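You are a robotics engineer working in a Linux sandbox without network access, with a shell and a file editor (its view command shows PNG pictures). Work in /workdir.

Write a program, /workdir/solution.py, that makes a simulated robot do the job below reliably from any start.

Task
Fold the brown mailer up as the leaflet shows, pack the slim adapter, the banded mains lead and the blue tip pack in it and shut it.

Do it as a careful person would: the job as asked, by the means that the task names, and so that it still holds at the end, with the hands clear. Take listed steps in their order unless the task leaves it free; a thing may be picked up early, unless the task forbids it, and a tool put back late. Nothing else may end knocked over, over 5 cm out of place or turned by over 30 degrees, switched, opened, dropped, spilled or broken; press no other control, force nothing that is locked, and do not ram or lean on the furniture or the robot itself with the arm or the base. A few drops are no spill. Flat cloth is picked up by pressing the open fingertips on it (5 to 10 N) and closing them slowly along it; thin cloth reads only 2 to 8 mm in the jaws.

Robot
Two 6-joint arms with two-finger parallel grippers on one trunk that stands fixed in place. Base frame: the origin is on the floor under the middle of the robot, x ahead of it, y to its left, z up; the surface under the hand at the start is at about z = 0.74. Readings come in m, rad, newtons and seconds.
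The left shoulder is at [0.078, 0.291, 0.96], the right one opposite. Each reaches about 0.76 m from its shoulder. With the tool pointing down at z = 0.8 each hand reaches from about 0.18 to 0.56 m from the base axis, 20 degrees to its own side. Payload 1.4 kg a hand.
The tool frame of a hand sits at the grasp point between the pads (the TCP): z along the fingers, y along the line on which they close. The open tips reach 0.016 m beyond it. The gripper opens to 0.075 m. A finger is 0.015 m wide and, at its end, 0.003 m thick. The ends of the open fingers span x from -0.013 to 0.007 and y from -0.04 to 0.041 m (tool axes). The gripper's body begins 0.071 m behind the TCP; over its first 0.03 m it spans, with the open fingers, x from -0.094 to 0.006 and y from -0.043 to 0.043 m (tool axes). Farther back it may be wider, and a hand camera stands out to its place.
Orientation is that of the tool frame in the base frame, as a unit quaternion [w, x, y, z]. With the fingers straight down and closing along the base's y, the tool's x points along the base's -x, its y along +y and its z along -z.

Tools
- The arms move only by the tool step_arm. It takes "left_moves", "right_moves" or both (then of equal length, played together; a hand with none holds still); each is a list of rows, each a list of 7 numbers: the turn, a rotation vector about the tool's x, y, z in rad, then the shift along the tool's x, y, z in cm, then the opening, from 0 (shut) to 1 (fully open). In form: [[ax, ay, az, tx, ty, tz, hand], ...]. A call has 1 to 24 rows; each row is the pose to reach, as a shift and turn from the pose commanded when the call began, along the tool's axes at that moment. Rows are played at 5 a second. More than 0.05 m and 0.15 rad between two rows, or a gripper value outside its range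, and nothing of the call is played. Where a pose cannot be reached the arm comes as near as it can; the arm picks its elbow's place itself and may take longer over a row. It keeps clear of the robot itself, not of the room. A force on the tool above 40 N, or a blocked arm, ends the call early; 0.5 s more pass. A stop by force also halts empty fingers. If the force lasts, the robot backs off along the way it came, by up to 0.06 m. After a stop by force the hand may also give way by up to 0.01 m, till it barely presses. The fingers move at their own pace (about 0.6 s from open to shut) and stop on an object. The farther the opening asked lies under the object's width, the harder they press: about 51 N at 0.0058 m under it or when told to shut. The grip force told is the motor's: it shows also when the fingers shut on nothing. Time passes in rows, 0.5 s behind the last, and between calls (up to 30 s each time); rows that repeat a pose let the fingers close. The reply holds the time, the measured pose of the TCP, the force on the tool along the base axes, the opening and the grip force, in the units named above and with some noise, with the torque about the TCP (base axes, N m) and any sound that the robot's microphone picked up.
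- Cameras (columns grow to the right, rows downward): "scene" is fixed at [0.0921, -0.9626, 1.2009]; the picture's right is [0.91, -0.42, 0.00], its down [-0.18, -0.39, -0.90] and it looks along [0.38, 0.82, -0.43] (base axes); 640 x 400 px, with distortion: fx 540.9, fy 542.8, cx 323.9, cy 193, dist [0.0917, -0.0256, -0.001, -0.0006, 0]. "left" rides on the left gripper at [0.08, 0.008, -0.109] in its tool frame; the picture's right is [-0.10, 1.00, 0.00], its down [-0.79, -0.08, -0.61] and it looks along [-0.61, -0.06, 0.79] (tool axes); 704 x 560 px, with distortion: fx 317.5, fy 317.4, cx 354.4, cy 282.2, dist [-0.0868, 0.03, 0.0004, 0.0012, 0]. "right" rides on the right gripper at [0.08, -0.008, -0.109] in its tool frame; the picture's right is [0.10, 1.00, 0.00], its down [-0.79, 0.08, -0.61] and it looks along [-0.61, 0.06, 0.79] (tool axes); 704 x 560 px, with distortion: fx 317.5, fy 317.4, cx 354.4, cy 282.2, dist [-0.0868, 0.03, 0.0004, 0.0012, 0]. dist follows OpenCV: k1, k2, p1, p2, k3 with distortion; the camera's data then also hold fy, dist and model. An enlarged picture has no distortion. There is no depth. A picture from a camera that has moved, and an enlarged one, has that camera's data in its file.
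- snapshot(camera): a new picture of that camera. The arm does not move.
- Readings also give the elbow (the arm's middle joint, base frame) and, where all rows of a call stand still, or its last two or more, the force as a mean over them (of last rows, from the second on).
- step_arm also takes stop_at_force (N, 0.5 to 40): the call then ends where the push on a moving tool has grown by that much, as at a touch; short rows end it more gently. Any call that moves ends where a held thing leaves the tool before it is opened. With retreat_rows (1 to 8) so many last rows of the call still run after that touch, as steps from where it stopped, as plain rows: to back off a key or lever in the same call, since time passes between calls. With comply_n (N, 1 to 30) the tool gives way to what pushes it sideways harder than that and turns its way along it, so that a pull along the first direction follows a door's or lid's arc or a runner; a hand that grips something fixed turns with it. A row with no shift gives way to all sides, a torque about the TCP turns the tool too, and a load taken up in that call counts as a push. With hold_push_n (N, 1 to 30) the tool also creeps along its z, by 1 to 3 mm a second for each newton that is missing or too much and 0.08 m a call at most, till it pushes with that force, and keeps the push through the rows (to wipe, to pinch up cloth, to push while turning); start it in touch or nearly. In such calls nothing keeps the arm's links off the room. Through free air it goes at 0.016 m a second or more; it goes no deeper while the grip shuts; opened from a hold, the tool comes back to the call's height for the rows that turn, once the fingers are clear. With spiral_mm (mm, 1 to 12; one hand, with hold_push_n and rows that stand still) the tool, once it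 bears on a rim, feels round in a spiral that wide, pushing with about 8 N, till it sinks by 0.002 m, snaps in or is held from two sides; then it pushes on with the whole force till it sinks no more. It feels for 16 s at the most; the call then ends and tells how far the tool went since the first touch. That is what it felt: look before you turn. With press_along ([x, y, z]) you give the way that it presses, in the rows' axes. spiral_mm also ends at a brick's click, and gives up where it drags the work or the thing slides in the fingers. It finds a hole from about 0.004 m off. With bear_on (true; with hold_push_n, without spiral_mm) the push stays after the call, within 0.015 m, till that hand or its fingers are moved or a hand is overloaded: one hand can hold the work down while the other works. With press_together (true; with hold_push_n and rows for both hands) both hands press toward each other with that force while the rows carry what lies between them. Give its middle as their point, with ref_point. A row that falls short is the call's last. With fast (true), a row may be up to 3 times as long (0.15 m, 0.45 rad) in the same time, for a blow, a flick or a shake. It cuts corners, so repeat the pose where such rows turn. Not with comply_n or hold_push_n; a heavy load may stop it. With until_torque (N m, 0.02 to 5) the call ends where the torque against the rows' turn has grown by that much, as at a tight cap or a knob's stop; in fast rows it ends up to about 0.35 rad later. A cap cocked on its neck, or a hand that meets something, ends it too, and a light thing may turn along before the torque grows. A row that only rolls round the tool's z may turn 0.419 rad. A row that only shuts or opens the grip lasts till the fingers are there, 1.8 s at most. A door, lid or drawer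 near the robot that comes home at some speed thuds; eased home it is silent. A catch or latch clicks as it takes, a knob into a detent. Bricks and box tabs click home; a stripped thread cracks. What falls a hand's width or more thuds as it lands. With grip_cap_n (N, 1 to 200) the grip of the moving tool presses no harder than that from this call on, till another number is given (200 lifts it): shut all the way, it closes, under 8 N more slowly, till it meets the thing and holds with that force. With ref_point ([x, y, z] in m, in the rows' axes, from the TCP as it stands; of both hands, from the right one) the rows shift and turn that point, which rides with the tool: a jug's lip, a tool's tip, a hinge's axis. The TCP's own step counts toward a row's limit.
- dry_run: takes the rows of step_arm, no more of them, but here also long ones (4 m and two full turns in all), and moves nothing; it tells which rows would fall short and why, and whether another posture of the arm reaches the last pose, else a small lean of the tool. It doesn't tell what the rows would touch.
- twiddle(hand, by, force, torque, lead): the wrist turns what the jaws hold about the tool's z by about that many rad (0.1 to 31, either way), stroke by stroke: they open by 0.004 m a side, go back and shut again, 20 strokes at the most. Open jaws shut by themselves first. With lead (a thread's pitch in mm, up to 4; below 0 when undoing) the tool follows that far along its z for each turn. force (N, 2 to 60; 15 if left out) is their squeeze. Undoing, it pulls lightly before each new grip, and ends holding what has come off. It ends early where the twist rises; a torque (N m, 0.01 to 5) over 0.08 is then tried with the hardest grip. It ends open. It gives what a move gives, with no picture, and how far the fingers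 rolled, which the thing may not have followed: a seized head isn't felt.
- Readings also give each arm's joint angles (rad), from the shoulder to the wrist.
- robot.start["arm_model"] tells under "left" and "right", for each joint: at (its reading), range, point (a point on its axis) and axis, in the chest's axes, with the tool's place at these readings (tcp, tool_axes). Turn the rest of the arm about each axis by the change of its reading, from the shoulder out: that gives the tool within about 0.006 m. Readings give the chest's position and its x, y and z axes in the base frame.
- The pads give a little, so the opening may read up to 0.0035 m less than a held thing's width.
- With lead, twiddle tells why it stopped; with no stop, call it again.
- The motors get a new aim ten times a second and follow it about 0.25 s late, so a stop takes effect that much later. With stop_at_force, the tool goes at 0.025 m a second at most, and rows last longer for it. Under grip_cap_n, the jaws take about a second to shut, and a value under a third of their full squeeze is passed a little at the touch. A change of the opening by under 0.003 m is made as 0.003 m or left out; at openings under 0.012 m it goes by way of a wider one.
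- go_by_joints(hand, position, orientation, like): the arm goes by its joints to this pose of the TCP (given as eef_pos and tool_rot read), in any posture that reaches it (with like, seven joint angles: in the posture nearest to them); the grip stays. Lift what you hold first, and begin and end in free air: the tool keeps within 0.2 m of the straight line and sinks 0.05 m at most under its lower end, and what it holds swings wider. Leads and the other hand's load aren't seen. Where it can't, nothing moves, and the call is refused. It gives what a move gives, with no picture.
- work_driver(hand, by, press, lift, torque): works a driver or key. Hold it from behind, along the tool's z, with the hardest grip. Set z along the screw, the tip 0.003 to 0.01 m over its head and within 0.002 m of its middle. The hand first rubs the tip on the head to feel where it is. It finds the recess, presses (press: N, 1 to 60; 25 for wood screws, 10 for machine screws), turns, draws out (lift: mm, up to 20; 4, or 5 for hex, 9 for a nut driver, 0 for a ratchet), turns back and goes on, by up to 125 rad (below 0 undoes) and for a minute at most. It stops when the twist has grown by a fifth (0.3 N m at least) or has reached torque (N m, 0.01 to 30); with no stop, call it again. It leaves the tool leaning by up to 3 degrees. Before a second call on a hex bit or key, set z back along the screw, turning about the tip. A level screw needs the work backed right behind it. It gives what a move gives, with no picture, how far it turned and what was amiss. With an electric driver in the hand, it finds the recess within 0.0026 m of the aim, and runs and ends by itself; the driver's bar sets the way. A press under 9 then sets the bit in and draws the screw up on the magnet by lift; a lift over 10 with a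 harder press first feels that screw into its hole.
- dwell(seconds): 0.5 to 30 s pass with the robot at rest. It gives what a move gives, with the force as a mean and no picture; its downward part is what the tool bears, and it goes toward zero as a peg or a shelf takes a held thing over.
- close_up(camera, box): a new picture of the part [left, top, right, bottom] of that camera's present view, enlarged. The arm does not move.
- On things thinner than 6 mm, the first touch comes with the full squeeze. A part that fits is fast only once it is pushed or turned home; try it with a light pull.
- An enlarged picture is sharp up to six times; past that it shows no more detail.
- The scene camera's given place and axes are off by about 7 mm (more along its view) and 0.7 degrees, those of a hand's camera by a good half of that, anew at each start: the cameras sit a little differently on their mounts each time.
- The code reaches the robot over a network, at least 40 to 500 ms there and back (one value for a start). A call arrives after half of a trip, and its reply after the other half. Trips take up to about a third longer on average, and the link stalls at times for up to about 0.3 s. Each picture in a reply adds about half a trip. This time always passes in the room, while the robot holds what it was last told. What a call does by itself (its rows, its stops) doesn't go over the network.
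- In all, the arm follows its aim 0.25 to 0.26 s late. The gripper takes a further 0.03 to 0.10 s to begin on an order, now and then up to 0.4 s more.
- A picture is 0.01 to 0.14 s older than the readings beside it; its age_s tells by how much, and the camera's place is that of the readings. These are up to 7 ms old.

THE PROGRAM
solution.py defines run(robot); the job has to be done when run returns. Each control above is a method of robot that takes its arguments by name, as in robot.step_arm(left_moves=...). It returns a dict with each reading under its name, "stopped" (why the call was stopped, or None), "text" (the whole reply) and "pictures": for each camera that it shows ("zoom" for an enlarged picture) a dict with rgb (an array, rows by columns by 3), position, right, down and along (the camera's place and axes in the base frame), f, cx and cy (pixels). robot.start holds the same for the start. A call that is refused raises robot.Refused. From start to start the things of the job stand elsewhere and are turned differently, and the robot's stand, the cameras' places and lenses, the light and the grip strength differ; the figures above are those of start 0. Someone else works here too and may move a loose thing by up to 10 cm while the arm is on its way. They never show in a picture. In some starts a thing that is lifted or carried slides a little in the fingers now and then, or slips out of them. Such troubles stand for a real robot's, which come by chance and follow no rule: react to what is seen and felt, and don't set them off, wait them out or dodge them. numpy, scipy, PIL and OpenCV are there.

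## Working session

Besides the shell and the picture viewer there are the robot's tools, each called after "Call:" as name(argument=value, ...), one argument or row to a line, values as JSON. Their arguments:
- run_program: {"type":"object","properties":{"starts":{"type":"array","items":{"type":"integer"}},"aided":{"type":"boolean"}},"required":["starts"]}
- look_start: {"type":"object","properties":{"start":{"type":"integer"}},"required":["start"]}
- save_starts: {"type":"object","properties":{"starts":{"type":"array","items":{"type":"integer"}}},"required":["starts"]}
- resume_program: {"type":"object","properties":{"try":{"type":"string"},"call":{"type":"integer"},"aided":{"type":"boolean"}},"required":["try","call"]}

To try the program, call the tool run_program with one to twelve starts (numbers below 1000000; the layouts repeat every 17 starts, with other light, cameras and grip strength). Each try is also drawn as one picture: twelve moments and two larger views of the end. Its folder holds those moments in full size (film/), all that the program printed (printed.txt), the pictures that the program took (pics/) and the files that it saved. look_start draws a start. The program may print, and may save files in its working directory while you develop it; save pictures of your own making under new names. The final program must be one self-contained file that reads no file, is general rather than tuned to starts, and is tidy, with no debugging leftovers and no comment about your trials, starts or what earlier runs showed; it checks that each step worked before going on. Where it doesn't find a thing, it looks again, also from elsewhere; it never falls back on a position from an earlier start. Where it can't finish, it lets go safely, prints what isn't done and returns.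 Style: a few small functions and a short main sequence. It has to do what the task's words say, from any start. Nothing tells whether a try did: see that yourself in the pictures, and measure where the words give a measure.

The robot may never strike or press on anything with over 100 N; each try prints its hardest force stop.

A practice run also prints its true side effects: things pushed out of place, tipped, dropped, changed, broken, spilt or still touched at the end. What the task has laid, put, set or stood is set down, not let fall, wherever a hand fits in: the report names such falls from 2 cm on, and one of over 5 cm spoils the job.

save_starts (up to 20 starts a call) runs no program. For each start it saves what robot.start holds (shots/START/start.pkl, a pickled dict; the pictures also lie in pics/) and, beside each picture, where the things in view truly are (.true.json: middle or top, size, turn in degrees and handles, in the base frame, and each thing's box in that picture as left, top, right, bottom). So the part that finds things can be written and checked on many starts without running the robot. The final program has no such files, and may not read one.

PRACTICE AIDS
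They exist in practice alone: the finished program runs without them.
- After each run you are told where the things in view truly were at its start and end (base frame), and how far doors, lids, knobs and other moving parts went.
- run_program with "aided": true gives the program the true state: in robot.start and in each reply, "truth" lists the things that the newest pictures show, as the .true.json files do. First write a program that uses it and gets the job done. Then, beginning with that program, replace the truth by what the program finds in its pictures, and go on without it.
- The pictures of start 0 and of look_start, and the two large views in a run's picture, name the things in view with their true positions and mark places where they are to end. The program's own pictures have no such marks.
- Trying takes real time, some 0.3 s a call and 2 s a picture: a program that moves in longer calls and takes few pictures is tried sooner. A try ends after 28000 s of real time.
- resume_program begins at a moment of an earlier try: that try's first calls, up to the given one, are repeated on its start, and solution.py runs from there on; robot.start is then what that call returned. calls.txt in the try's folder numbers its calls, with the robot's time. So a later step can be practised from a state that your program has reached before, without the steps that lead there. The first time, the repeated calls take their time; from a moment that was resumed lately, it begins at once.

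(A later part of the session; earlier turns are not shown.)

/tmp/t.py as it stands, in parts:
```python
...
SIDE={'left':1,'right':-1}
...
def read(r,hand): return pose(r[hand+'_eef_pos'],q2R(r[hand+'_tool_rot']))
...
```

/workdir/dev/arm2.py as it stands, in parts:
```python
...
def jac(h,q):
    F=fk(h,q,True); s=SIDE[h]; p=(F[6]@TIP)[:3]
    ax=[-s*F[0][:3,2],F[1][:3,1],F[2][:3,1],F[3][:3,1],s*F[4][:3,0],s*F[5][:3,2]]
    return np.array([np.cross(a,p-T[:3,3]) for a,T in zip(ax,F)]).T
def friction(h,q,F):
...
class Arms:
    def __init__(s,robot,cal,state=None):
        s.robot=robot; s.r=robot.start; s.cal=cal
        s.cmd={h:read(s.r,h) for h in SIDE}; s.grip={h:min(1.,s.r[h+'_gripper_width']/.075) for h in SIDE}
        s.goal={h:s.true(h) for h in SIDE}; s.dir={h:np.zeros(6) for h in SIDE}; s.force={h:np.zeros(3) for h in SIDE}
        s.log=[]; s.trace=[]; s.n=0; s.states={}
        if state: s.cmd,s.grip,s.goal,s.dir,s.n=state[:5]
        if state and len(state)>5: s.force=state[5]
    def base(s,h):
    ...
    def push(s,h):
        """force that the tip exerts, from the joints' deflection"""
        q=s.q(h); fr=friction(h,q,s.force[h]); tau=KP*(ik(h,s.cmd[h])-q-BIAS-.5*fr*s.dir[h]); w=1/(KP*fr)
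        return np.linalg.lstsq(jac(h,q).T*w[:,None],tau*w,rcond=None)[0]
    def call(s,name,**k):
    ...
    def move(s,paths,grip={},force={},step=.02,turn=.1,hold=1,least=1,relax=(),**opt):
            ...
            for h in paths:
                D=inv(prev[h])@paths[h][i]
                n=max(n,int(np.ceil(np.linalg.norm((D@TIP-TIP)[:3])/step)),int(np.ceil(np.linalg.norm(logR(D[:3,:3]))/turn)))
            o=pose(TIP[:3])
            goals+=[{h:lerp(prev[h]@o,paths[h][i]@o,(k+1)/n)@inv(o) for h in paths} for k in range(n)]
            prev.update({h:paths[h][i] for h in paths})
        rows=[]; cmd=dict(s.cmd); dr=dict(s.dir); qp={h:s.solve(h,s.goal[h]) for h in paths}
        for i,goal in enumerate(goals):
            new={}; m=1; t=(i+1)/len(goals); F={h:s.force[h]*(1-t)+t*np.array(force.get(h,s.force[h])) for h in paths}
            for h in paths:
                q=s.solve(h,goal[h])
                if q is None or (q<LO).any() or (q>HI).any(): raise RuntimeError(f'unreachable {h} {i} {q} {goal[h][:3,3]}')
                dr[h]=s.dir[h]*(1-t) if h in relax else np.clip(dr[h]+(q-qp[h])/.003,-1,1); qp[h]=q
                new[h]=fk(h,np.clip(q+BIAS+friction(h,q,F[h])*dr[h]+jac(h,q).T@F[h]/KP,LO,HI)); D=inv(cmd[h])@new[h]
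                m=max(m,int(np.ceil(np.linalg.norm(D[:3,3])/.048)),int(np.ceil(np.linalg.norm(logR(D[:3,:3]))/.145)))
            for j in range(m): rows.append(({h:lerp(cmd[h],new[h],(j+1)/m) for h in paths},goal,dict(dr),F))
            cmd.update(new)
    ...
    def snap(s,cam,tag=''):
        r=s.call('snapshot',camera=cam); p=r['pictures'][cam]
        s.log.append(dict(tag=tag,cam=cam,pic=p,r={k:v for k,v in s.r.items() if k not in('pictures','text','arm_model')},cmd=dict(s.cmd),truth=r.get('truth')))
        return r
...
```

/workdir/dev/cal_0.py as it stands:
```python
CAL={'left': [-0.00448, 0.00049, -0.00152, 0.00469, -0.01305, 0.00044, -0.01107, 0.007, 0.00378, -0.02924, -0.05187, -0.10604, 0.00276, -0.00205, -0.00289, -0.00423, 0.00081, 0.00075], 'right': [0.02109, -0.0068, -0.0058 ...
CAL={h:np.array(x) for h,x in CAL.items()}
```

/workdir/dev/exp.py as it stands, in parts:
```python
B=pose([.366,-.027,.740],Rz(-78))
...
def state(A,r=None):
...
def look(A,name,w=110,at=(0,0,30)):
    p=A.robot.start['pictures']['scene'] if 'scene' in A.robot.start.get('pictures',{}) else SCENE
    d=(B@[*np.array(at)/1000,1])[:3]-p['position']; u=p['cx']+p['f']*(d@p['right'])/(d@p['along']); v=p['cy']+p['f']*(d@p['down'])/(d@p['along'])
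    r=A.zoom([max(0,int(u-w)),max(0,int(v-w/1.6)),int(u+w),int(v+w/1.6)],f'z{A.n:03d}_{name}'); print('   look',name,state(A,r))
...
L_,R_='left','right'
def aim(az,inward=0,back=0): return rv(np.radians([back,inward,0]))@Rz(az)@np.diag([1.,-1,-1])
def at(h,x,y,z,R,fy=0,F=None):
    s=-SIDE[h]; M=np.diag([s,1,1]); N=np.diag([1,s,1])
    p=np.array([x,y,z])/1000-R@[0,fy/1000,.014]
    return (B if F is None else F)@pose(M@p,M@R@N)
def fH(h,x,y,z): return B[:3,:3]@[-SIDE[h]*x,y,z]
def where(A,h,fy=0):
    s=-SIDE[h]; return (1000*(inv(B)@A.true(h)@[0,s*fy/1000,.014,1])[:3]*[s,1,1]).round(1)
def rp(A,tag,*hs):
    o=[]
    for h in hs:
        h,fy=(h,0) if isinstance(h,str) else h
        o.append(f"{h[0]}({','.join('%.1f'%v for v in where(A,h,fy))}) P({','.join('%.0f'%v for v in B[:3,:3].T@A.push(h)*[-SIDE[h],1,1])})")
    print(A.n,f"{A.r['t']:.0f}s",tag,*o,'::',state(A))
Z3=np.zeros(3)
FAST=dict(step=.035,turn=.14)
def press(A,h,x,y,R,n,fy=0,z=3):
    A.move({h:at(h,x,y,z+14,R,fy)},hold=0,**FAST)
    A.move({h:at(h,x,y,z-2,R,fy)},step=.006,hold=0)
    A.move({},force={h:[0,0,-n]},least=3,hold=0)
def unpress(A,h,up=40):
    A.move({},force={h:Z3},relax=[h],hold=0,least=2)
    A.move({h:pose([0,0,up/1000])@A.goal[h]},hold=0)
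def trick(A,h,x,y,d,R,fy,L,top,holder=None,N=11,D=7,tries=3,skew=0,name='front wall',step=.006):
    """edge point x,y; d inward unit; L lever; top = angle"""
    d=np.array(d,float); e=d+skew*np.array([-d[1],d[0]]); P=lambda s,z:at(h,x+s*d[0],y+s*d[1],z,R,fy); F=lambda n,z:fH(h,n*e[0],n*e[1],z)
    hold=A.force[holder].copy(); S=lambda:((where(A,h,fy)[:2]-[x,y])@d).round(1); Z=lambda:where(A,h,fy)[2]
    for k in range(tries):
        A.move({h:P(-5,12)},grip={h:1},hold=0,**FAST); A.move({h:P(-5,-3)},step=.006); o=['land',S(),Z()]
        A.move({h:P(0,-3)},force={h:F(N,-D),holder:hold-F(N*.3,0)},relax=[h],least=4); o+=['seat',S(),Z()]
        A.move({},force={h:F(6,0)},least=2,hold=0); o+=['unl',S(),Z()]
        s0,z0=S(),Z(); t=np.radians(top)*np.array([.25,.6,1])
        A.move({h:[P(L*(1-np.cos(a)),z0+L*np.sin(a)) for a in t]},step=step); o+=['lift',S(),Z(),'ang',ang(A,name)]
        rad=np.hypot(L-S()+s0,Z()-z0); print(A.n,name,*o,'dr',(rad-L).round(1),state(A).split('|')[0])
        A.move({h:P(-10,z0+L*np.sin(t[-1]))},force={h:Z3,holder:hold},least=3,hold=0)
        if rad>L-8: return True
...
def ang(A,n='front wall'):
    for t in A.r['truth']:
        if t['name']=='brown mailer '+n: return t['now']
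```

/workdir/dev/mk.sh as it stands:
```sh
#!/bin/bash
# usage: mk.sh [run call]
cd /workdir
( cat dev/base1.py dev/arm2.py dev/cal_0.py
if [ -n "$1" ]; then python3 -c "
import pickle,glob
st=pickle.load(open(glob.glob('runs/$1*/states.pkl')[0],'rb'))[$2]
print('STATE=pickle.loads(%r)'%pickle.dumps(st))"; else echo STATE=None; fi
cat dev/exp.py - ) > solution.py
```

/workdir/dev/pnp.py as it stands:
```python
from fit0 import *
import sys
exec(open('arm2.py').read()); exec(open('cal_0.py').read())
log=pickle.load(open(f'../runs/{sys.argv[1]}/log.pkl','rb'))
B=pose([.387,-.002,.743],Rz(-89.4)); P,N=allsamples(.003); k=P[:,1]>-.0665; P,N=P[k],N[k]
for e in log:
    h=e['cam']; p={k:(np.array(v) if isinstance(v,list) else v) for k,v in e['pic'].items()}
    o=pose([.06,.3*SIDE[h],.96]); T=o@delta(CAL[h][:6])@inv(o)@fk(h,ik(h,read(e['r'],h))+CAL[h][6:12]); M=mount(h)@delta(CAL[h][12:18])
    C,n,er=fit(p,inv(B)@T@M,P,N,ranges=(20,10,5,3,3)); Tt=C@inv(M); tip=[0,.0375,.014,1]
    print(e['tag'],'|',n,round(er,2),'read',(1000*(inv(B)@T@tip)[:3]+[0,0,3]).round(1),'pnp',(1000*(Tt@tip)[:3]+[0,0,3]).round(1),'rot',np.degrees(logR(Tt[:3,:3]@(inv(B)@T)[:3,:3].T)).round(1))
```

Call:
resume_program(
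  try="025_start0",
  call=27,
  aided=true,
)

```text
start 0: the program ran to its end; ended at 295 s after 138 calls; force stops 0; side effects: none; picture: runs/034_start0/film.png
truly, at the start (base frame, m): brown mailer middle [0.366, -0.027, 0.741], turned -78.0 degrees; slim adapter middle [0.411, 0.278, 0.753], turned -7.0 degrees; brown mailer inside top [0.37, -0.026, 0.743], turned -78.0 degrees; banded mains lead middle [0.544, 0.354, 0.749], turned -165.0 degrees; blue tip pack middle [0.369, -0.336, 0.749], turned -59.0 degrees; brown mailer right front ear middle [0.299, -0.173, 0.741], turned to -0.0 degrees (shut 90.0, open 0.0); brown mailer right outer wall middle [0.395, -0.161, 0.741], turned to 0.0 degrees (shut 90.0, open 0.0); brown mailer front wall middle [0.27, -0.047, 0.741], turned to 0.0 degrees (shut 90.0, open 0.0); brown mailer left inner wall middle [0.321, 0.18, 0.741], turned to 0.0 degrees (shut 90.0, open 0.0); brown mailer left wall top middle [0.328, 0.144, 0.741], turned to 0.0 degrees (shut 90.0, open 0.0); brown mailer right wall top middle [0.403, -0.197, 0.741], turned to 0.0 degrees (shut 90.0, open 0.0); brown mailer left outer wall middle [0.336, 0.108, 0.741], turned to 0.0 degrees (shut 90.0, open 0.0); brown mailer left front ear middle [0.244, 0.079, 0.741], turned to -0.0 degrees (shut 90.0, open 0.0); brown mailer right inner wall middle [0.411, -0.233, 0.741], turned to 0.0 degrees (shut 90.0, open 0.0); brown mailer right back ear middle [0.488, -0.132, 0.741], turned to 0.0 degrees (shut 90.0, open 0.0); brown mailer left back ear middle [0.433, 0.12, 0.741], turned to 0.0 degrees (shut 90.0, open 0.0)
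truly, at the end (base frame, m): brown mailer middle [0.388, -0.003, 0.741], turned -89.0 degrees; slim adapter middle [0.338, 0.4, 0.753], turned -7.0 degrees; brown mailer inside top [0.392, -0.003, 0.743], turned -89.0 degrees; banded mains lead middle [0.544, 0.354, 0.749], turned -165.0 degrees; blue tip pack middle [0.369, -0.336, 0.749], turned -59.0 degrees; brown mailer left wall top middle [0.385, 0.172, 0.742], turned to 0.9 degrees (shut 90.0, open 0.0); brown mailer left outer wall middle [0.386, 0.135, 0.742], turned to 0.2 degrees (shut 90.0, open 0.0); brown mailer right outer wall middle [0.39, -0.14, 0.742], turned to 0.0 degrees (shut 90.0, open 0.0); brown mailer right wall top middle [0.39, -0.178, 0.742], turned to -0.0 degrees (shut 90.0, open 0.0); brown mailer left inner wall middle [0.385, 0.209, 0.743], turned to 1.0 degrees (shut 90.0, open 0.0); brown mailer right inner wall middle [0.391, -0.214, 0.742], turned to 0.0 degrees (shut 90.0, open 0.0); brown mailer left front ear middle [0.289, 0.125, 0.742], turned to 0.0 degrees (shut 90.0, open 0.0); brown mailer right back ear middle [0.486, -0.13, 0.742], turned to 0.0 degrees (shut 90.0, open 0.0); brown mailer right front ear middle [0.293, -0.133, 0.742], turned to 0.0 degrees (shut 90.0, open 0.0); brown mailer left back ear middle [0.483, 0.127, 0.742], turned to 0.1 degrees (shut 90.0, open 0.0); brown mailer front wall middle [0.29, -0.004, 0.742], turned to 0.1 degrees (shut 90.0, open 0.0)
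truly, parts that move: brown mailer right front ear turns from 90 (shut) to 0 (open) degrees: -0 at the start, -0 to 0.1 on the way, 0 at the end; brown mailer right outer wall turns from 90 (shut) to 0 (open) degrees: 0 at the start, 0 to 2.8 on the way, 0 at the end; brown mailer front wall turns from 90 (shut) to 0 (open) degrees: 0 at the start, 0 to 4.6 on the way, 0.1 at the end; brown mailer left inner wall turns from 90 (shut) to 0 (open) degrees: 0 at the start, 0 to 2.4 on the way, 1 at the end; brown mailer left wall top turns from 90 (shut) to 0 (open) degrees: 0 at the start, 0 to 2.7 on the way, 0.9 at the end; brown mailer right wall top turns from 90 (shut) to 0 (open) degrees: 0 at the start, 0 to 2.5 on the way, -0 at the end; brown mailer left outer wall turns from 90 (shut) to 0 (open) degrees: 0 at the start, 0 to 3.1 on the way, 0.2 at the end; brown mailer left front ear turns from 90 (shut) to 0 (open) degrees: -0 at the start, -0 to 0.1 on the way, 0 at the end
   B [0.387, -0.002, 0.742] -89.0
36 front wall land -5.5 -1.5 seat 6.4 -0.7 unl 4.8 -0.3 lift 5.9 4.5 ang 2.8 dr -0.9 box 0,0,1 y-89 t0 
43 front wall land -4.7 -1.4 seat 7.1 -0.3 unl 5.2 -0.2 lift 6.1 5.1 ang 3.4 dr -0.7 box 1,-0,1 y-89 t0 
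50 front wall land -4.1 -1.4 seat 3.3 -1.1 unl 3.9 -0.4 lift 6.5 5.7 ang 3.8 dr -2.3 box 1,-0,1 y-89 t0 
64 right outer wall land -5.9 -2.0 seat 1.8 -2.0 unl 1.7 -0.9 lift 3.6 13.1 ang 2.8 dr -1.2 box 1,1,1 y-89 t0 
71 right outer wall land -6.1 -1.9 seat 2.5 -2.2 unl 1.9 -1.0 lift 3.4 12.0 ang 2.4 dr -0.9 box 1,1,1 y-89 t0 
84 right back ear land -3.6 -1.7 seat 6.2 -1.3 unl 4.1 0.2 lift 4.0 5.3 ang 3.0 dr 0.3 box 1,1,2 y-89 t0 
91 right back ear land -5.8 -1.4 seat 6.6 -2.0 unl 4.0 0.1 lift 3.7 5.0 ang 2.6 dr 0.5 box 1,1,2 y-89 t0 
   B [0.388, -0.003, 0.741] -89.2
   NOTE 103 ['left hand out of reach, approached as far as the arm can: row 4 (row 4: the arm would meet the other arm; short by 0.016 m and 0.052 rad)', 'right hand out of reach, approached as far as the arm can: row 4 (row 4: the arm would meet the other arm; short by 0.005 m and 0.017 rad)']
105 front wall land -6.2 0.2 seat 0.8 -0.1 unl 2.7 0.5 lift 3.3 6.9 ang 4.6 dr -0.3 box 0,0,1 y-89 t0 
112 front wall land -19.0 -0.8 seat -6.2 -3.2 unl -6.9 -3.0 lift 21.6 14.2 ang 0.0 dr -24.9 box 0,0,1 y-89 t0
119 front wall land -21.5 -0.7 seat -6.4 -4.5 unl -6.9 -3.5 lift 23.5 13.6 ang -0.0 dr -26.7 box 0,0,1 y-89 t0
133 left outer wall land -14.2 0.8 seat -3.8 0.6 unl -4.0 1.0 lift 0.4 13.7 ang 2.8 dr -3.8 box 0,0,1 y-89 t0 
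140 left outer wall land -14.8 0.5 seat -9.5 0.4 unl -3.2 0.9 lift 0.7 12.9 ang 3.1 dr -3.4 box 0,0,1 y-89 t0 
153 left back ear land -17.6 0.2 seat -12.3 0.3 unl -10.7 0.6 lift -7.1 4.5 ang 0.1 dr -3.5 box 0,0,2 y-89 t0 
160 left back ear land -13.4 0.4 seat -6.8 0.3 unl -8.2 1.0 lift 4.0 5.1 ang 2.6 dr -12.0 box 0,0,2 y-89 t0 
   B [0.388, -0.003, 0.741] -89.2
```

```bash
cd /workdir; dev/mk.sh 034 32 <<'EOF'
def main(A):
    h=R_; o=aim(0,0,5)
    trick(A,h,70,-132,(0,1),o,37.5,68,34,L_,skew=.3,step=.012); rp(A,'free',(h,37.5))
    o=aim(0,15,15); P=lambda y,z,g=1:at(h,65,y,z,o,37.5*g)
    A.move({h:[P(-140,30),P(-137,3)]},step=.012); rp(A,'down',(h,37.5))
    A.move({h:P(-122,3)},step=.008); rp(A,'in',(h,37.5))
    pol=lambda t,r:(-64-r*np.cos(np.radians(t))-1.5*np.sin(np.radians(t)),1.5+r*np.sin(np.radians(t))-1.5*np.cos(np.radians(t)))
    for t,r in [(20,52),(45,48),(70,46),(90,46),(120,48)]:
        A.move({h:P(*pol(t,r))},step=.012); rp(A,f'F{t}',(h,37.5))
    A.move({h:P(*pol(140,50),0)},grip={h:0},step=.012); rp(A,'F140',h)
    A.move({h:P(*pol(168,50),0)},force={h:[0,0,-6]},step=.01); rp(A,'F168',h)
    A.move({h:[P(*pol(t,52),0) for t in(150,120,90,70)]},force={h:Z3}); A.move({h:P(-90,90,0)}); rp(A,'off',h); look(A,'F')
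    o=aim(0,25,0); P=lambda x,y,z,g=1:at(h,x,y,z,o,-37.5*g)
    A.move({h:[P(135,-82,95),P(135,-80,32)]},grip={h:1},**FAST); rp(A,'ear',(h,-37.5))
    for x,y in [(135,-58),(127,-40),(103,-27),(72,-27)]:
        A.move({h:P(x,y,32)},step=.012); rp(A,'ear',(h,-37.5))
    look(A,'ear')
    A.move({h:P(66,-45,32,.3)},grip={h:.3},hold=2); rp(A,'ear',h)
    A.move({h:P(66,-61,32,0)},grip={h:0},hold=3); rp(A,'pinch',h); print(A.r['right_gripper_width'])
    A.move({h:P(66,-30,32,1)},grip={h:1},hold=2); A.move({h:P(66,-30,95,1)}); rp(A,'off',h); look(A,'ear')
EOF
sed -n 28,36p runs/034_start0/calls.txt
```

```text
28 59.8 s step_arm
29 60.9 s step_arm
30 62.5 s step_arm
31 64.0 s step_arm
32 65.3 s step_arm
33 67.0 s step_arm
34 69.1 s step_arm
35 70.6 s step_arm
36 72.3 s step_arm
```

Call:
resume_program(
  try="034_start0",
  call=32,
  aided=true,
)

```text
start 0: the program ran to its end; ended at 132 s after 41 calls; force stops 0; side effects: sample box is still touched; picture: runs/035_start0/film.png
truly, at the start (base frame, m): brown mailer middle [0.366, -0.027, 0.741], turned -78.0 degrees; slim adapter middle [0.411, 0.278, 0.753], turned -7.0 degrees; brown mailer inside top [0.37, -0.026, 0.743], turned -78.0 degrees; banded mains lead middle [0.544, 0.354, 0.749], turned -165.0 degrees; blue tip pack middle [0.369, -0.336, 0.749], turned -59.0 degrees; brown mailer right front ear middle [0.299, -0.173, 0.741], turned to -0.0 degrees (shut 90.0, open 0.0); brown mailer right outer wall middle [0.395, -0.161, 0.741], turned to 0.0 degrees (shut 90.0, open 0.0); brown mailer front wall middle [0.27, -0.047, 0.741], turned to 0.0 degrees (shut 90.0, open 0.0); brown mailer left inner wall middle [0.321, 0.18, 0.741], turned to 0.0 degrees (shut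 90.0, open 0.0); brown mailer left wall top middle [0.328, 0.144, 0.741], turned to 0.0 degrees (shut 90.0, open 0.0); brown mailer right wall top middle [0.403, -0.197, 0.741], turned to 0.0 degrees (shut 90.0, open 0.0); brown mailer left outer wall middle [0.336, 0.108, 0.741], turned to 0.0 degrees (shut 90.0, open 0.0); brown mailer left front ear middle [0.244, 0.079, 0.741], turned to -0.0 degrees (shut 90.0, open 0.0); brown mailer right inner wall middle [0.411, -0.233, 0.741], turned to 0.0 degrees (shut 90.0, open 0.0); brown mailer right back ear middle [0.488, -0.132, 0.741], turned to 0.0 degrees (shut 90.0, open 0.0); brown mailer left back ear middle [0.433, 0.12, 0.741], turned to 0.0 degrees (shut 90.0, open 0.0)
truly, at the end (base frame, m): brown mailer middle [0.39, -0.004, 0.741], turned -88.0 degrees; slim adapter middle [0.338, 0.4, 0.753], turned -7.0 degrees; brown mailer inside top [0.394, -0.004, 0.743], turned -88.0 degrees; banded mains lead middle [0.544, 0.354, 0.749], turned -165.0 degrees; blue tip pack middle [0.369, -0.336, 0.749], turned -59.0 degrees; brown mailer left outer wall middle [0.385, 0.133, 0.741], turned to 0.0 degrees (shut 90.0, open 0.0); brown mailer back wall middle [0.488, 0.0, 0.741], turned to 0.0 degrees (shut 90.0, open 0.0); brown mailer left back ear middle [0.482, 0.128, 0.742], turned to 0.1 degrees (shut 90.0, open 0.0); brown mailer left wall top middle [0.383, 0.171, 0.742], turned to 0.4 degrees (shut 90.0, open 0.0); brown mailer right front ear middle [0.298, -0.136, 0.742], turned to 0.0 degrees (shut 90.0, open 0.0); brown mailer front wall middle [0.292, -0.008, 0.742], turned to 0.2 degrees (shut 90.0, open 0.0); brown mailer right outer wall middle [0.395, -0.141, 0.742], turned to 0.1 degrees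 (shut 90.0, open 0.0); brown mailer left front ear middle [0.288, 0.121, 0.742], turned to 0.1 degrees (shut 90.0, open 0.0); brown mailer left inner wall middle [0.382, 0.208, 0.742], turned to -0.0 degrees (shut 90.0, open 0.0); brown mailer right wall top middle [0.396, -0.179, 0.742], turned to 0.6 degrees (shut 90.0, open 0.0); brown mailer left lid wing middle [0.58, 0.121, 0.742], turned to 0.0 degrees (shut 90.0, open 0.0)
truly, parts that move: brown mailer right front ear turns from 90 (shut) to 0 (open) degrees: -0 at the start, -0 to 0.1 on the way, 0 at the end; brown mailer right outer wall turns from 90 (shut) to 0 (open) degrees: 0 at the start, 0 to 0.1 on the way, 0.1 at the end; brown mailer front wall turns from 90 (shut) to 0 (open) degrees: 0 at the start, 0 to 0.4 on the way, 0.2 at the end; brown mailer left inner wall turns from 90 (shut) to 0 (open) degrees: 0 at the start, 0 to 0 on the way, -0 at the end; brown mailer left wall top turns from 90 (shut) to 0 (open) degrees: 0 at the start, 0 to 0.5 on the way, 0.4 at the end; brown mailer right wall top turns from 90 (shut) to 0 (open) degrees: 0 at the start, 0 to 0.6 on the way, 0.6 at the end; brown mailer left outer wall turns from 90 (shut) to 0 (open) degrees: 0 at the start, 0 to 0.1 on the way, 0 at the end; brown mailer left front ear turns from 90 (shut) to 0 (open) degrees: -0 at the start, -0 to 0.1 on the way, 0.1 at the end
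   B [0.387, -0.002, 0.741] -89.4
37 front wall land -5.4 -1.6 seat 7.0 -0.7 unl 5.6 -0.3 lift 49.6 42.6 ang 0.4 dr -18.8 box 1,1,1 y-89 t0 
43 front wall land -1.1 -1.5 seat 7.4 -0.4 unl 6.9 -0.1 lift 49.0 43.1 ang -0.0 dr -17.6 box 2,2,1 y-88 t0 
49 front wall land -1.9 -1.5 seat 9.9 -0.4 unl 8.5 -0.1 lift 49.3 42.9 ang 0.4 dr -17.1 box 2,2,1 y-88 t0 
50 95s free r(62.5,-131.7,33.7) P(0,-2,1) :: box 2,2,1 y-88 t0 | Rtop 1
51 98s down r(63.6,-136.6,2.4) P(-1,2,-5) :: box 2,2,1 y-88 t0 | Rtop 1
52 99s in r(63.6,-126.1,1.2) P(-0,2,-4) :: box 2,2,1 y-88 t0 | Rtop 1
53 101s F20 r(61.2,-112.7,17.7) P(1,-1,4) :: box 2,3,1 y-88 t0 | Rtop 1
54 102s F45 r(62.9,-98.6,33.9) P(1,-1,2) :: box 2,3,1 y-88 t0 | Rtop 1
55 104s F70 r(64.4,-79.9,43.0) P(0,-0,-1) :: box 2,3,1 y-88 t0 | Rtop 1
56 106s F90 r(65.5,-64.5,46.4) P(0,-0,-0) :: box 2,3,1 y-88 t0 | Rtop 1
57 107s F120 r(65.1,-41.1,42.3) P(0,0,-1) :: box 2,3,1 y-88 t0 | Rtop 1
58 109s F140 r(65.0,-26.3,32.9) P(0,-0,0) :: box 2,3,1 y-88 t0 | Rtop 1
59 111s F168 r(79.0,-34.4,2.1) P(-1,2,-6) :: box 2,3,1 y-88 t0 | Rtop 1
61 115s off r(65.2,-89.1,89.7) P(1,-2,6) :: box 2,3,1 y-88 t0
   look F box 2,3,1 y-88 t0
63 118s ear r(136.2,-80.2,29.8) P(-1,0,-1) :: box 2,3,1 y-88 t0 | Rtop 1
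64 119s ear r(133.3,-55.4,31.5) P(1,-1,1) :: box 2,3,1 y-88 t0 | Rtop 1
65 121s ear r(124.9,-39.4,31.1) P(1,-1,3) :: box 2,3,1 y-88 t0 | Rtop 1
66 122s ear r(103.0,-28.0,31.6) P(1,-0,0) :: box 2,3,1 y-88 t0 | Rtop 1
67 124s ear r(71.9,-27.0,30.8) P(-0,0,-1) :: box 2,3,1 y-88 t0 | Rtop 1
   look ear box 2,3,1 y-88 t0 | Rtop 1
69 126s ear r(65.9,-56.4,31.4) P(0,-0,-1) :: box 2,3,1 y-88 t0 | Rtop 1
70 128s pinch r(66.6,-61.1,29.8) P(0,-0,1) :: box 2,3,1 y-88 t0 | Rtop 1
0.0
72 132s off r(66.0,-66.5,94.9) P(1,-1,3) :: box 2,3,1 y-88 t0 | Rtop 1
   look ear box 2,3,1 y-88 t0 | Rtop 1
```

```bash
cd /workdir; dev/mk.sh 034 32 <<'EOF'
def main(A):
    h=R_; hold=A.force[L_].copy(); fy=37.5; L=68
    for b,skew,n1 in [(5,.3,6),(5,0,6),(5,0,10)]:
        o=aim(0,0,b); P=lambda s,z:at(h,70,-132+s,z,o,fy); F=lambda n,z:fH(h,-skew*n,n,z)
        A.move({h:P(-5,12)},hold=0,**FAST); A.move({h:P(-5,-3)},step=.006)
        A.move({h:P(0,-3)},force={h:F(11,-7),L_:hold-F(3,0)},relax=[h],least=4)
        A.move({},force={h:F(n1,0)},least=2); A.snap(h,f'unload {ang(A)}')
        for z in (4,8,11,14,17,20,24,28,32,36):
            A.move({h:P(L-np.sqrt(L*L-z*z),z)},step=.002); w=where(A,h,fy); A.snap(h,f'z{z} {ang(A)}'); print(A.n,z,w,ang(A),(B[:3,:3].T@A.push(h)).round(1))
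            if ang(A)<1 and z>4: break
        else: return
        A.move({h:P(-10,z)},force={h:Z3,L_:hold},least=3)
EOF
```

```text
(no output)
```

Call:
resume_program(
  try="034_start0",
  call=32,
  aided=true,
)

```text
start 0: the program ran to its end; ended at 121 s after 44 calls; force stops 0; side effects: sample box is still touched; picture: runs/036_start0/film.png
truly, at the start (base frame, m): brown mailer middle [0.366, -0.027, 0.741], turned -78.0 degrees; slim adapter middle [0.411, 0.278, 0.753], turned -7.0 degrees; brown mailer inside top [0.37, -0.026, 0.743], turned -78.0 degrees; banded mains lead middle [0.544, 0.354, 0.749], turned -165.0 degrees; blue tip pack middle [0.369, -0.336, 0.749], turned -59.0 degrees; brown mailer right front ear middle [0.299, -0.173, 0.741], turned to -0.0 degrees (shut 90.0, open 0.0); brown mailer right outer wall middle [0.395, -0.161, 0.741], turned to 0.0 degrees (shut 90.0, open 0.0); brown mailer front wall middle [0.27, -0.047, 0.741], turned to 0.0 degrees (shut 90.0, open 0.0); brown mailer left inner wall middle [0.321, 0.18, 0.741], turned to 0.0 degrees (shut 90.0, open 0.0); brown mailer left wall top middle [0.328, 0.144, 0.741], turned to 0.0 degrees (shut 90.0, open 0.0); brown mailer right wall top middle [0.403, -0.197, 0.741], turned to 0.0 degrees (shut 90.0, open 0.0); brown mailer left outer wall middle [0.336, 0.108, 0.741], turned to 0.0 degrees (shut 90.0, open 0.0); brown mailer left front ear middle [0.244, 0.079, 0.741], turned to -0.0 degrees (shut 90.0, open 0.0); brown mailer right inner wall middle [0.411, -0.233, 0.741], turned to 0.0 degrees (shut 90.0, open 0.0); brown mailer right back ear middle [0.488, -0.132, 0.741], turned to 0.0 degrees (shut 90.0, open 0.0);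 brown mailer left back ear middle [0.433, 0.12, 0.741], turned to 0.0 degrees (shut 90.0, open 0.0)
truly, at the end (base frame, m): brown mailer middle [0.396, -0.007, 0.741], turned -85.0 degrees; slim adapter middle [0.338, 0.4, 0.753], turned -7.0 degrees; brown mailer inside top [0.4, -0.006, 0.743], turned -85.0 degrees; banded mains lead middle [0.544, 0.354, 0.749], turned -165.0 degrees; blue tip pack middle [0.369, -0.336, 0.749], turned -59.0 degrees; brown mailer front wall middle [0.298, -0.016, 0.742], turned to 0.4 degrees (shut 90.0, open 0.0); brown mailer right front ear middle [0.311, -0.144, 0.742], turned to 0.0 degrees (shut 90.0, open 0.0); brown mailer left outer wall middle [0.383, 0.13, 0.741], turned to 0.0 degrees (shut 90.0, open 0.0); brown mailer back wall middle [0.493, 0.003, 0.741], turned to 0.0 degrees (shut 90.0, open 0.0); brown mailer left back ear middle [0.48, 0.131, 0.742], turned to 0.1 degrees (shut 90.0, open 0.0); brown mailer left wall top middle [0.379, 0.168, 0.742], turned to 0.4 degrees (shut 90.0, open 0.0); brown mailer right outer wall middle [0.409, -0.143, 0.742], turned to 0.1 degrees (shut 90.0, open 0.0); brown mailer left front ear middle [0.287, 0.113, 0.742], turned to 0.1 degrees (shut 90.0, open 0.0); brown mailer left inner wall middle [0.376, 0.204, 0.742], turned to -0.0 degrees (shut 90.0, open 0.0); brown mailer right wall top middle [0.412, -0.181, 0.742], turned to 0.6 degrees (shut 90.0, open 0.0); brown mailer left lid wing middle [0.579, 0.129, 0.742], turned to 0.0 degrees (shut 90.0, open 0.0)
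truly, parts that move: brown mailer right front ear turns from 90 (shut) to 0 (open) degrees: -0 at the start, -0 to 0.1 on the way, 0 at the end; brown mailer right outer wall turns from 90 (shut) to 0 (open) degrees: 0 at the start, 0 to 0.1 on the way, 0.1 at the end; brown mailer front wall turns from 90 (shut) to 0 (open) degrees: 0 at the start, 0 to 7.2 on the way, 0.4 at the end; brown mailer left inner wall turns from 90 (shut) to 0 (open) degrees: 0 at the start, 0 to 0 on the way, -0 at the end; brown mailer left wall top turns from 90 (shut) to 0 (open) degrees: 0 at the start, 0 to 0.5 on the way, 0.4 at the end; brown mailer right wall top turns from 90 (shut) to 0 (open) degrees: 0 at the start, 0 to 0.6 on the way, 0.6 at the end; brown mailer left outer wall turns from 90 (shut) to 0 (open) degrees: 0 at the start, 0 to 0.1 on the way, 0 at the end; brown mailer left front ear turns from 90 (shut) to 0 (open) degrees: -0 at the start, -0 to 0.1 on the way, 0.1 at the end
   B [0.387, -0.002, 0.741] -89.4
39 4 [  69.9 -125.9    4. ] 2.5 [-1.8  4.6  1.2]
41 8 [  70.3 -125.4    4.9] 3.2 [-1.6  4.3  2.2]
43 11 [  71.4 -124.1    6.9] 4.6 [-1.7  3.8  3.7]
45 14 [ 45.8 -95.6  22.6] 0.5 [-0.2  1.2  1.2]
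53 4 [  74.5 -123.8    3.2] 2.5 [-0.7  3.7  2.4]
55 8 [  74.9 -123.8    4.9] 3.8 [-0.6  3.6  3. ]
57 11 [  76.2 -122.2    7.2] 5.3 [-0.9  3.2  4.1]
59 14 [  76.9 -121.1    9.4] 7.2 [-0.9  2.8  5.2]
61 17 [ 60.6 -99.6  22.9] 0.1 [-0.2  1.3  0.9]
69 4 [  77.4 -116.5    3.2] 1.6 [-1.4  6.3  2.4]
71 8 [  78.9 -114.5    5.1] 3.0 [-1.6  5.7  3.4]
73 11 [  80.8 -112.6    7.8] 5.1 [-1.7  5.2  3.9]
75 14 [ 51.3 -75.1  27. ] 0.4 [-0.2  1.8 -0.2]
```

```bash
cd /workdir/dev; python3 pnp.py 036_start0
```

```text
unload 0.0 | 117 0.18 read [  69.9 -126.6   -0.3] pnp [  66.4 -131.5   -0.8] rot [-0.6  0.2  0.1]
z4 2.5 | 117 0.24 read [  69.8 -126.     4. ] pnp [  66.3 -131.6    2.3] rot [-0.6  0.1 -0. ]
z8 3.2 | 118 0.24 read [  70.2 -125.5    4.9] pnp [  66.3 -131.7    3.3] rot [-0.8  0.1 -0.1]
z11 4.6 | 120 0.23 read [  71.3 -124.1    6.9] pnp [  66.1 -131.6    5.5] rot [-0.7  0.1 -0.4]
z14 0.5 | 188 0.29 read [ 45.7 -95.6  22.6] pnp [  41.3 -100.7   22.6] rot [-0.5  0.1 -0.7]
unload 0.5 | 123 0.25 read [  74.3 -125.    -0.1] pnp [  68.3 -131.7   -0.4] rot [-0.4  0.3 -0.7]
z4 2.5 | 124 0.2 read [  74.4 -123.9    3.2] pnp [  68.3 -131.8    2.1] rot [-0.7  0.2 -0.8]
z8 3.8 | 126 0.24 read [  74.8 -123.9    4.9] pnp [  68.2 -131.7    3.4] rot [-0.6  0.1 -0.8]
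z11 5.3 | 129 0.25 read [  76.1 -122.2    7.2] pnp [  68.2 -131.8    6.1] rot [-0.7  0.3 -1.3]
z14 7.2 | 133 0.27 read [  76.8 -121.2    9.4] pnp [  68.2 -131.8    8.8] rot [-0.8  0.3 -1.6]
z17 0.1 | 187 0.28 read [ 60.5 -99.7  22.9] pnp [  53. -108.   23.] rot [-0.6  0.2 -1.8]
unload 0.2 | 125 0.23 read [  74.9 -120.     0.3] pnp [  63.8 -131.8    0.4] rot [-0.6  0.3 -2.2]
z4 1.6 | 132 0.24 read [  77.3 -116.6    3.2] pnp [  63.8 -132.1    2.6] rot [-1.1  0.4 -2.9]
z8 3.0 | 136 0.25 read [  78.8 -114.6    5.1] pnp [  63.7 -132.2    4.7] rot [-1.1  0.3 -3.6]
z11 5.1 | 141 0.23 read [  80.8 -112.7    7.8] pnp [  63.6 -132.1    7.2] rot [-1.2  0.4 -4.1]
z14 0.4 | 248 0.29 read [ 51.3 -75.2  27. ] pnp [ 37.9 -90.   26.8] rot [-0.6  0.1 -4.5]
```

```bash
cd /workdir; cat >> dev/exp.py <<'EOF'
def slow(A,h,x,y,d,o,fy,L,g,name,zs,n1=6,skew=0,step=.003):
    d=np.array(d,float); e=d+skew*np.array([-d[1],d[0]]); P=lambda s,z:at(h,x+s*d[0],y+s*d[1],z,o,fy); F=lambda n,z:fH(h,n*e[0],n*e[1],z); hold=A.force[g].copy()
    A.move({h:P(-5,12)},grip={h:1},hold=0,**FAST); A.move({h:P(-5,-3)},step=.006)
    A.move({h:P(0,-3)},force={h:F(11,-7),g:hold-F(3,0)},relax=[h],least=4)
    A.move({},force={h:F(n1,0)},least=2); rp(A,'unl',(h,fy))
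    for z in zs:
        A.move({h:P(L-np.sqrt(L*L-z*z),z)},step=step); rp(A,f'z{z}',(h,fy)); print('      F',A.r[h+'_contact_force'])
        if ang(A,name)<1 and z>4: break
    A.move({h:P(-10,z)},force={h:Z3,g:hold},least=3); rp(A,'free',(h,fy))
EOF
dev/mk.sh 034 32 <<'EOF'
def main(A):
    h,g=R_,L_; oh=aim(-20,25,0)
    o=aim(-90,5,10); A.move({h:[at(h,150,-100,50,aim(-45,5,10)),at(h,250,0,50,o,-37.5)]},**FAST)
    unpress(A,g); A.move({g:at(g,55,0,30,oh)},hold=0); press(A,g,55,0,oh,14)
    slow(A,h,244.3,0,(-1,0),o,-37.5,141,g,'right outer wall',(10,20,30,45,60,75),step=.005)
    unpress(A,g); oh=aim(-45,20,10); A.move({g:at(g,50,98,30,oh),h:at(h,165,102,80,o,-37.5)},hold=0); press(A,g,50,98,oh,14)
    slow(A,h,160,92,(-1,0),o,-37.5,60,g,'right back ear',(6,11,16,22,28,34))
    unpress(A,g); oh=aim(-20,30,0); o=aim(0,0,5); A.move({g:at(g,70,-30,30,oh),h:[at(h,160,92,80,aim(-90,5,10),-37.5),at(h,80,-137,80,o,37.5)]},hold=0); press(A,g,70,-30,oh,14)
    slow(A,h,80,-132,(0,1),o,37.5,68,g,'front wall',(4,8,11,14,17,22,28,34),skew=.3)
EOF
```

```text
(no output)
```

Call:
resume_program(
  try="034_start0",
  call=32,
  aided=true,
)

```text
start 0: the program ran to its end; ended at 159 s after 54 calls; force stops 0; side effects: sample box is still touched; picture: runs/037_start0/film.png
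truly, at the start (base frame, m): brown mailer middle [0.366, -0.027, 0.741], turned -78.0 degrees; slim adapter middle [0.411, 0.278, 0.753], turned -7.0 degrees; brown mailer inside top [0.37, -0.026, 0.743], turned -78.0 degrees; banded mains lead middle [0.544, 0.354, 0.749], turned -165.0 degrees; blue tip pack middle [0.369, -0.336, 0.749], turned -59.0 degrees; brown mailer right front ear middle [0.299, -0.173, 0.741], turned to -0.0 degrees (shut 90.0, open 0.0); brown mailer right outer wall middle [0.395, -0.161, 0.741], turned to 0.0 degrees (shut 90.0, open 0.0); brown mailer front wall middle [0.27, -0.047, 0.741], turned to 0.0 degrees (shut 90.0, open 0.0); brown mailer left inner wall middle [0.321, 0.18, 0.741], turned to 0.0 degrees (shut 90.0, open 0.0); brown mailer left wall top middle [0.328, 0.144, 0.741], turned to 0.0 degrees (shut 90.0, open 0.0); brown mailer right wall top middle [0.403, -0.197, 0.741], turned to 0.0 degrees (shut 90.0, open 0.0); brown mailer left outer wall middle [0.336, 0.108, 0.741], turned to 0.0 degrees (shut 90.0, open 0.0); brown mailer left front ear middle [0.244, 0.079, 0.741], turned to -0.0 degrees (shut 90.0, open 0.0); brown mailer right inner wall middle [0.411, -0.233, 0.741], turned to 0.0 degrees (shut 90.0, open 0.0); brown mailer right back ear middle [0.488, -0.132, 0.741], turned to 0.0 degrees (shut 90.0, open 0.0); brown mailer left back ear middle [0.433, 0.12, 0.741], turned to 0.0 degrees (shut 90.0, open 0.0)
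truly, at the end (base frame, m): brown mailer middle [0.389, -0.002, 0.741], turned -88.0 degrees; slim adapter middle [0.338, 0.4, 0.753], turned -7.0 degrees; brown mailer inside top [0.393, -0.002, 0.743], turned -88.0 degrees; banded mains lead middle [0.544, 0.354, 0.749], turned -165.0 degrees; blue tip pack middle [0.369, -0.336, 0.749], turned -59.0 degrees; brown mailer left outer wall middle [0.385, 0.135, 0.741], turned to 0.0 degrees (shut 90.0, open 0.0); brown mailer right front ear middle [0.296, -0.134, 0.742], turned to 0.0 degrees (shut 90.0, open 0.0); brown mailer left front ear middle [0.288, 0.124, 0.742], turned to 0.1 degrees (shut 90.0, open 0.0); brown mailer front wall middle [0.291, -0.005, 0.742], turned to 1.1 degrees (shut 90.0, open 0.0); brown mailer left wall top middle [0.384, 0.173, 0.742], turned to 0.4 degrees (shut 90.0, open 0.0); brown mailer right outer wall middle [0.393, -0.14, 0.742], turned to 0.4 degrees (shut 90.0, open 0.0); brown mailer left inner wall middle [0.383, 0.209, 0.742], turned to -0.0 degrees (shut 90.0, open 0.0); brown mailer left back ear middle [0.482, 0.129, 0.742], turned to 0.1 degrees (shut 90.0, open 0.0); brown mailer right wall top middle [0.394, -0.177, 0.742], turned to 7.6 degrees (shut 90.0, open 0.0); brown mailer back wall middle [0.487, 0.001, 0.742], turned to -0.0 degrees (shut 90.0, open 0.0); brown mailer right inner wall middle [0.395, -0.214, 0.747], turned to -1.1 degrees (shut 90.0, open 0.0)
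truly, parts that move: brown mailer right front ear turns from 90 (shut) to 0 (open) degrees: -0 at the start, -0 to 0.1 on the way, 0 at the end; brown mailer right outer wall turns from 90 (shut) to 0 (open) degrees: 0 at the start, 0 to 13 on the way, 0.4 at the end; brown mailer front wall turns from 90 (shut) to 0 (open) degrees: 0 at the start, 0 to 1.1 on the way, 1.1 at the end; brown mailer left inner wall turns from 90 (shut) to 0 (open) degrees: 0 at the start, 0 to 0 on the way, -0 at the end; brown mailer left wall top turns from 90 (shut) to 0 (open) degrees: 0 at the start, 0 to 0.5 on the way, 0.4 at the end; brown mailer right wall top turns from 90 (shut) to 0 (open) degrees: 0 at the start, 0 to 27.4 on the way, 7.6 at the end; brown mailer left outer wall turns from 90 (shut) to 0 (open) degrees: 0 at the start, 0 to 0.1 on the way, 0 at the end; brown mailer left front ear turns from 90 (shut) to 0 (open) degrees: -0 at the start, -0 to 0.1 on the way, 0.1 at the end
5,44.8) P(-4,-1,4) :: box -0,0,1 y-89 t0 | Rin 11 | Rtop 12 | Rout 8 | Ltop 0
      F [-0.2, -5.2, -1.8]
48 93s z60 r(224.5,1.5,60.1) P(-4,-1,4) :: box -0,0,1 y-89 t0 | Rin 14 | Rtop 16 | Rout 11 | Ltop 0
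      F [-0.5, -3.6, -2.0]
49 95s z75 r(212.1,1.5,74.5) P(-3,-1,5) :: box -0,0,1 y-89 t0 | Rin 14 | Rtop 27 | Rout 13
      F [-0.7, -2.7, -2.9]
50 97s free r(250.9,-0.3,72.5) P(1,0,1) :: box -0,0,1 y-89 t0 | Rin -1 | Rtop 8
60 113s unl r(155.6,91.0,-0.2) P(-5,0,0) :: box -0,0,2 y-89 t0 | Rtop 8 | Rin -1
61 115s z6 r(155.7,91.2,4.2) P(-5,-1,5) :: box -0,0,2 y-89 t0 | RBear 2 | Rtop 8 | Rin -1
      F [-1.6, -5.8, -2.3]
62 116s z11 r(155.3,91.3,7.2) P(-5,-1,5) :: box -0,0,2 y-89 t0 | RBear 5 | Rtop 8 | Rin -1
      F [-0.1, -5.7, -2.4]
63 118s z16 r(154.7,91.2,11.8) P(-5,-1,4) :: box -0,0,2 y-89 t0 | RBear 9 | Rtop 8 | Rin -1
      F [-0.3, -6.1, -2.7]
64 120s z22 r(152.9,91.1,20.3) P(-5,-1,4) :: box -0,0,2 y-89 t0 | RBear 18 | Rtop 8 | Rin -1
      F [0.3, -6.1, -2.0]
65 121s z28 r(150.3,91.2,27.4) P(-5,-1,3) :: box -0,0,2 y-89 t0 | RBear 25 | Rtop 8 | Rin -1
      F [-0.3, -5.4, -1.0]
66 123s z34 r(145.7,91.0,35.9) P(-5,-0,2) :: box -0,0,2 y-89 t0 | RBear 35 | Rtop 8 | Rin -1
      F [-1.6, -6.6, -0.7]
67 125s free r(169.3,91.9,29.7) P(0,-0,2) :: box -0,0,2 y-89 t0 | RBear 13 | Rtop 8 | Rin -1
77 144s unl r(80.5,-126.4,-0.1) P(-2,5,-2) :: box 1,-0,1 y-89 t0 | Rtop 8 | Rin -1 | RBear 13
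78 146s z4 r(59.8,-105.1,8.8) P(-1,3,0) :: box 0,2,1 y-88 t0 | F 1 | Rtop 8 | Rin -1 | RBear 13
      F [-1.1, -0.5, -4.3]
79 148s z8 r(60.3,-104.7,9.3) P(-0,2,2) :: box 0,2,1 y-88 t0 | F 1 | Rtop 8 | Rin -1 | RBear 13
      F [-1.1, 0.9, -5.0]
80 149s z11 r(62.1,-103.2,10.3) P(-0,1,3) :: box 0,2,1 y-88 t0 | F 1 | Rtop 8 | Rin -1 | RBear 13
      F [-1.1, 1.7, -4.9]
81 150s z14 r(63.5,-103.6,14.1) P(-0,1,3) :: box 0,2,1 y-88 t0 | F 1 | Rtop 8 | Rin -1 | RBear 13
      F [-2.8, 0.0, -4.7]
82 152s z17 r(64.0,-103.4,15.9) P(-0,1,3) :: box 0,2,1 y-88 t0 | F 1 | Rtop 8 | Rin -1 | RBear 13
      F [-1.9, -0.1, -4.7]
83 154s z22 r(66.1,-102.9,20.4) P(-0,1,4) :: box 0,2,1 y-88 t0 | F 1 | Rtop 8 | Rin -1 | RBear 13
      F [-2.3, -0.7, -4.5]
84 155s z28 r(67.3,-101.5,28.2) P(-0,1,3) :: box 0,2,1 y-88 t0 | F 1 | Rtop 8 | Rin -1 | RBear 13
      F [-3.3, -0.6, -3.9]
85 157s z34 r(58.1,-89.1,39.8) P(-0,1,2) :: box 0,2,1 y-88 t0 | F 1 | Rtop 8 | Rin -1 | RBear 13
      F [0.1, 0.3, -2.4]
86 159s free r(74.0,-132.6,30.9) P(0,-2,2) :: box 0,2,1 y-88 t0 | F 1 | Rtop 8 | Rin -1 | RBear 13
```

```bash
cd /workdir; python3 - <<'EOF'
s=open('dev/arm2.py').read()
s=s.replace("return np.array([np.cross(a,p-T[:3,3]) for a,T in zip(ax,F)]).T","return np.array([[*np.cross(a,p-T[:3,3]),*a] for a,T in zip(ax,F)]).T\ndef six(f): return np.r_[f,0,0,0][:6]")
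s=s.replace("s.force={h:np.zeros(3) for h in SIDE}","s.force={h:np.zeros(6) for h in SIDE}")
s=s.replace("s.force=state[5]","s.force={h:six(f) for h,f in state[5].items()}")
s=s.replace("np.linalg.lstsq(jac(h,q).T*w[:,None]","np.linalg.lstsq(jac(h,q)[:3].T*w[:,None]")
s=s.replace("t*np.array(force.get(h,s.force[h]))","t*six(force.get(h,s.force[h]))")
open('dev/arm2.py','w').write(s)
s=open('dev/exp.py').read()
s=s.replace("hold=A.force[holder].copy()","hold=A.force[holder][:3].copy()").replace("hold=A.force[g].copy()","hold=A.force[g][:3].copy()")
s+='''def wrench(T,f,fy,h):
    f=np.array(f,float); return np.r_[f,np.cross(T[:3,1]*-SIDE[h]*fy/1000,f)]
'''
open('dev/exp.py','w').write(s)
EOF
dev/mk.sh 034 32 <<'EOF'
def main(A):
    h,g=R_,L_; x=70; fy=37.5; o=aim(0,0,5); P=lambda s,z,o=o:at(h,x,-132+s,z,o,fy); F=lambda n,z:fH(h,0,n,z)
    def say(t): rp(A,t,(h,fy),(h,-fy)); print('     w',A.r['right_gripper_width'],A.r['right_gripper_force'],ang(A))
    A.move({h:P(-5,12)},hold=0,**FAST); A.move({h:P(-5,-3)},step=.006)
    A.move({h:P(0,-3)},force={h:F(10,-7)},relax=[h],least=4); say('seat')
    T=P(2,-2,aim(0,0,1.5)); A.move({h:T},force={h:wrench(T,F(5,-22),-15,h)},least=4); say('both')
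    A.move({},grip={h:0},grip_cap_n=10,hold=5); say('grip'); A.snap(h,'grip')
    for a in (-3,-8,-14,-20,-28):
        T=at(h,x,-55,1,aim(0,0,a),-fy); A.move({h:T},force={h:wrench(T,F(4,-22),-fy,h)},turn=.03); say(f'a{a}'); A.snap(h,f'a{a} {ang(A)}')
    A.move({},grip={h:1},hold=2); say('open')
    A.move({},force={h:Z3},least=3); say('unl'); look(A,'F')
EOF
```

```text
(no output)
```

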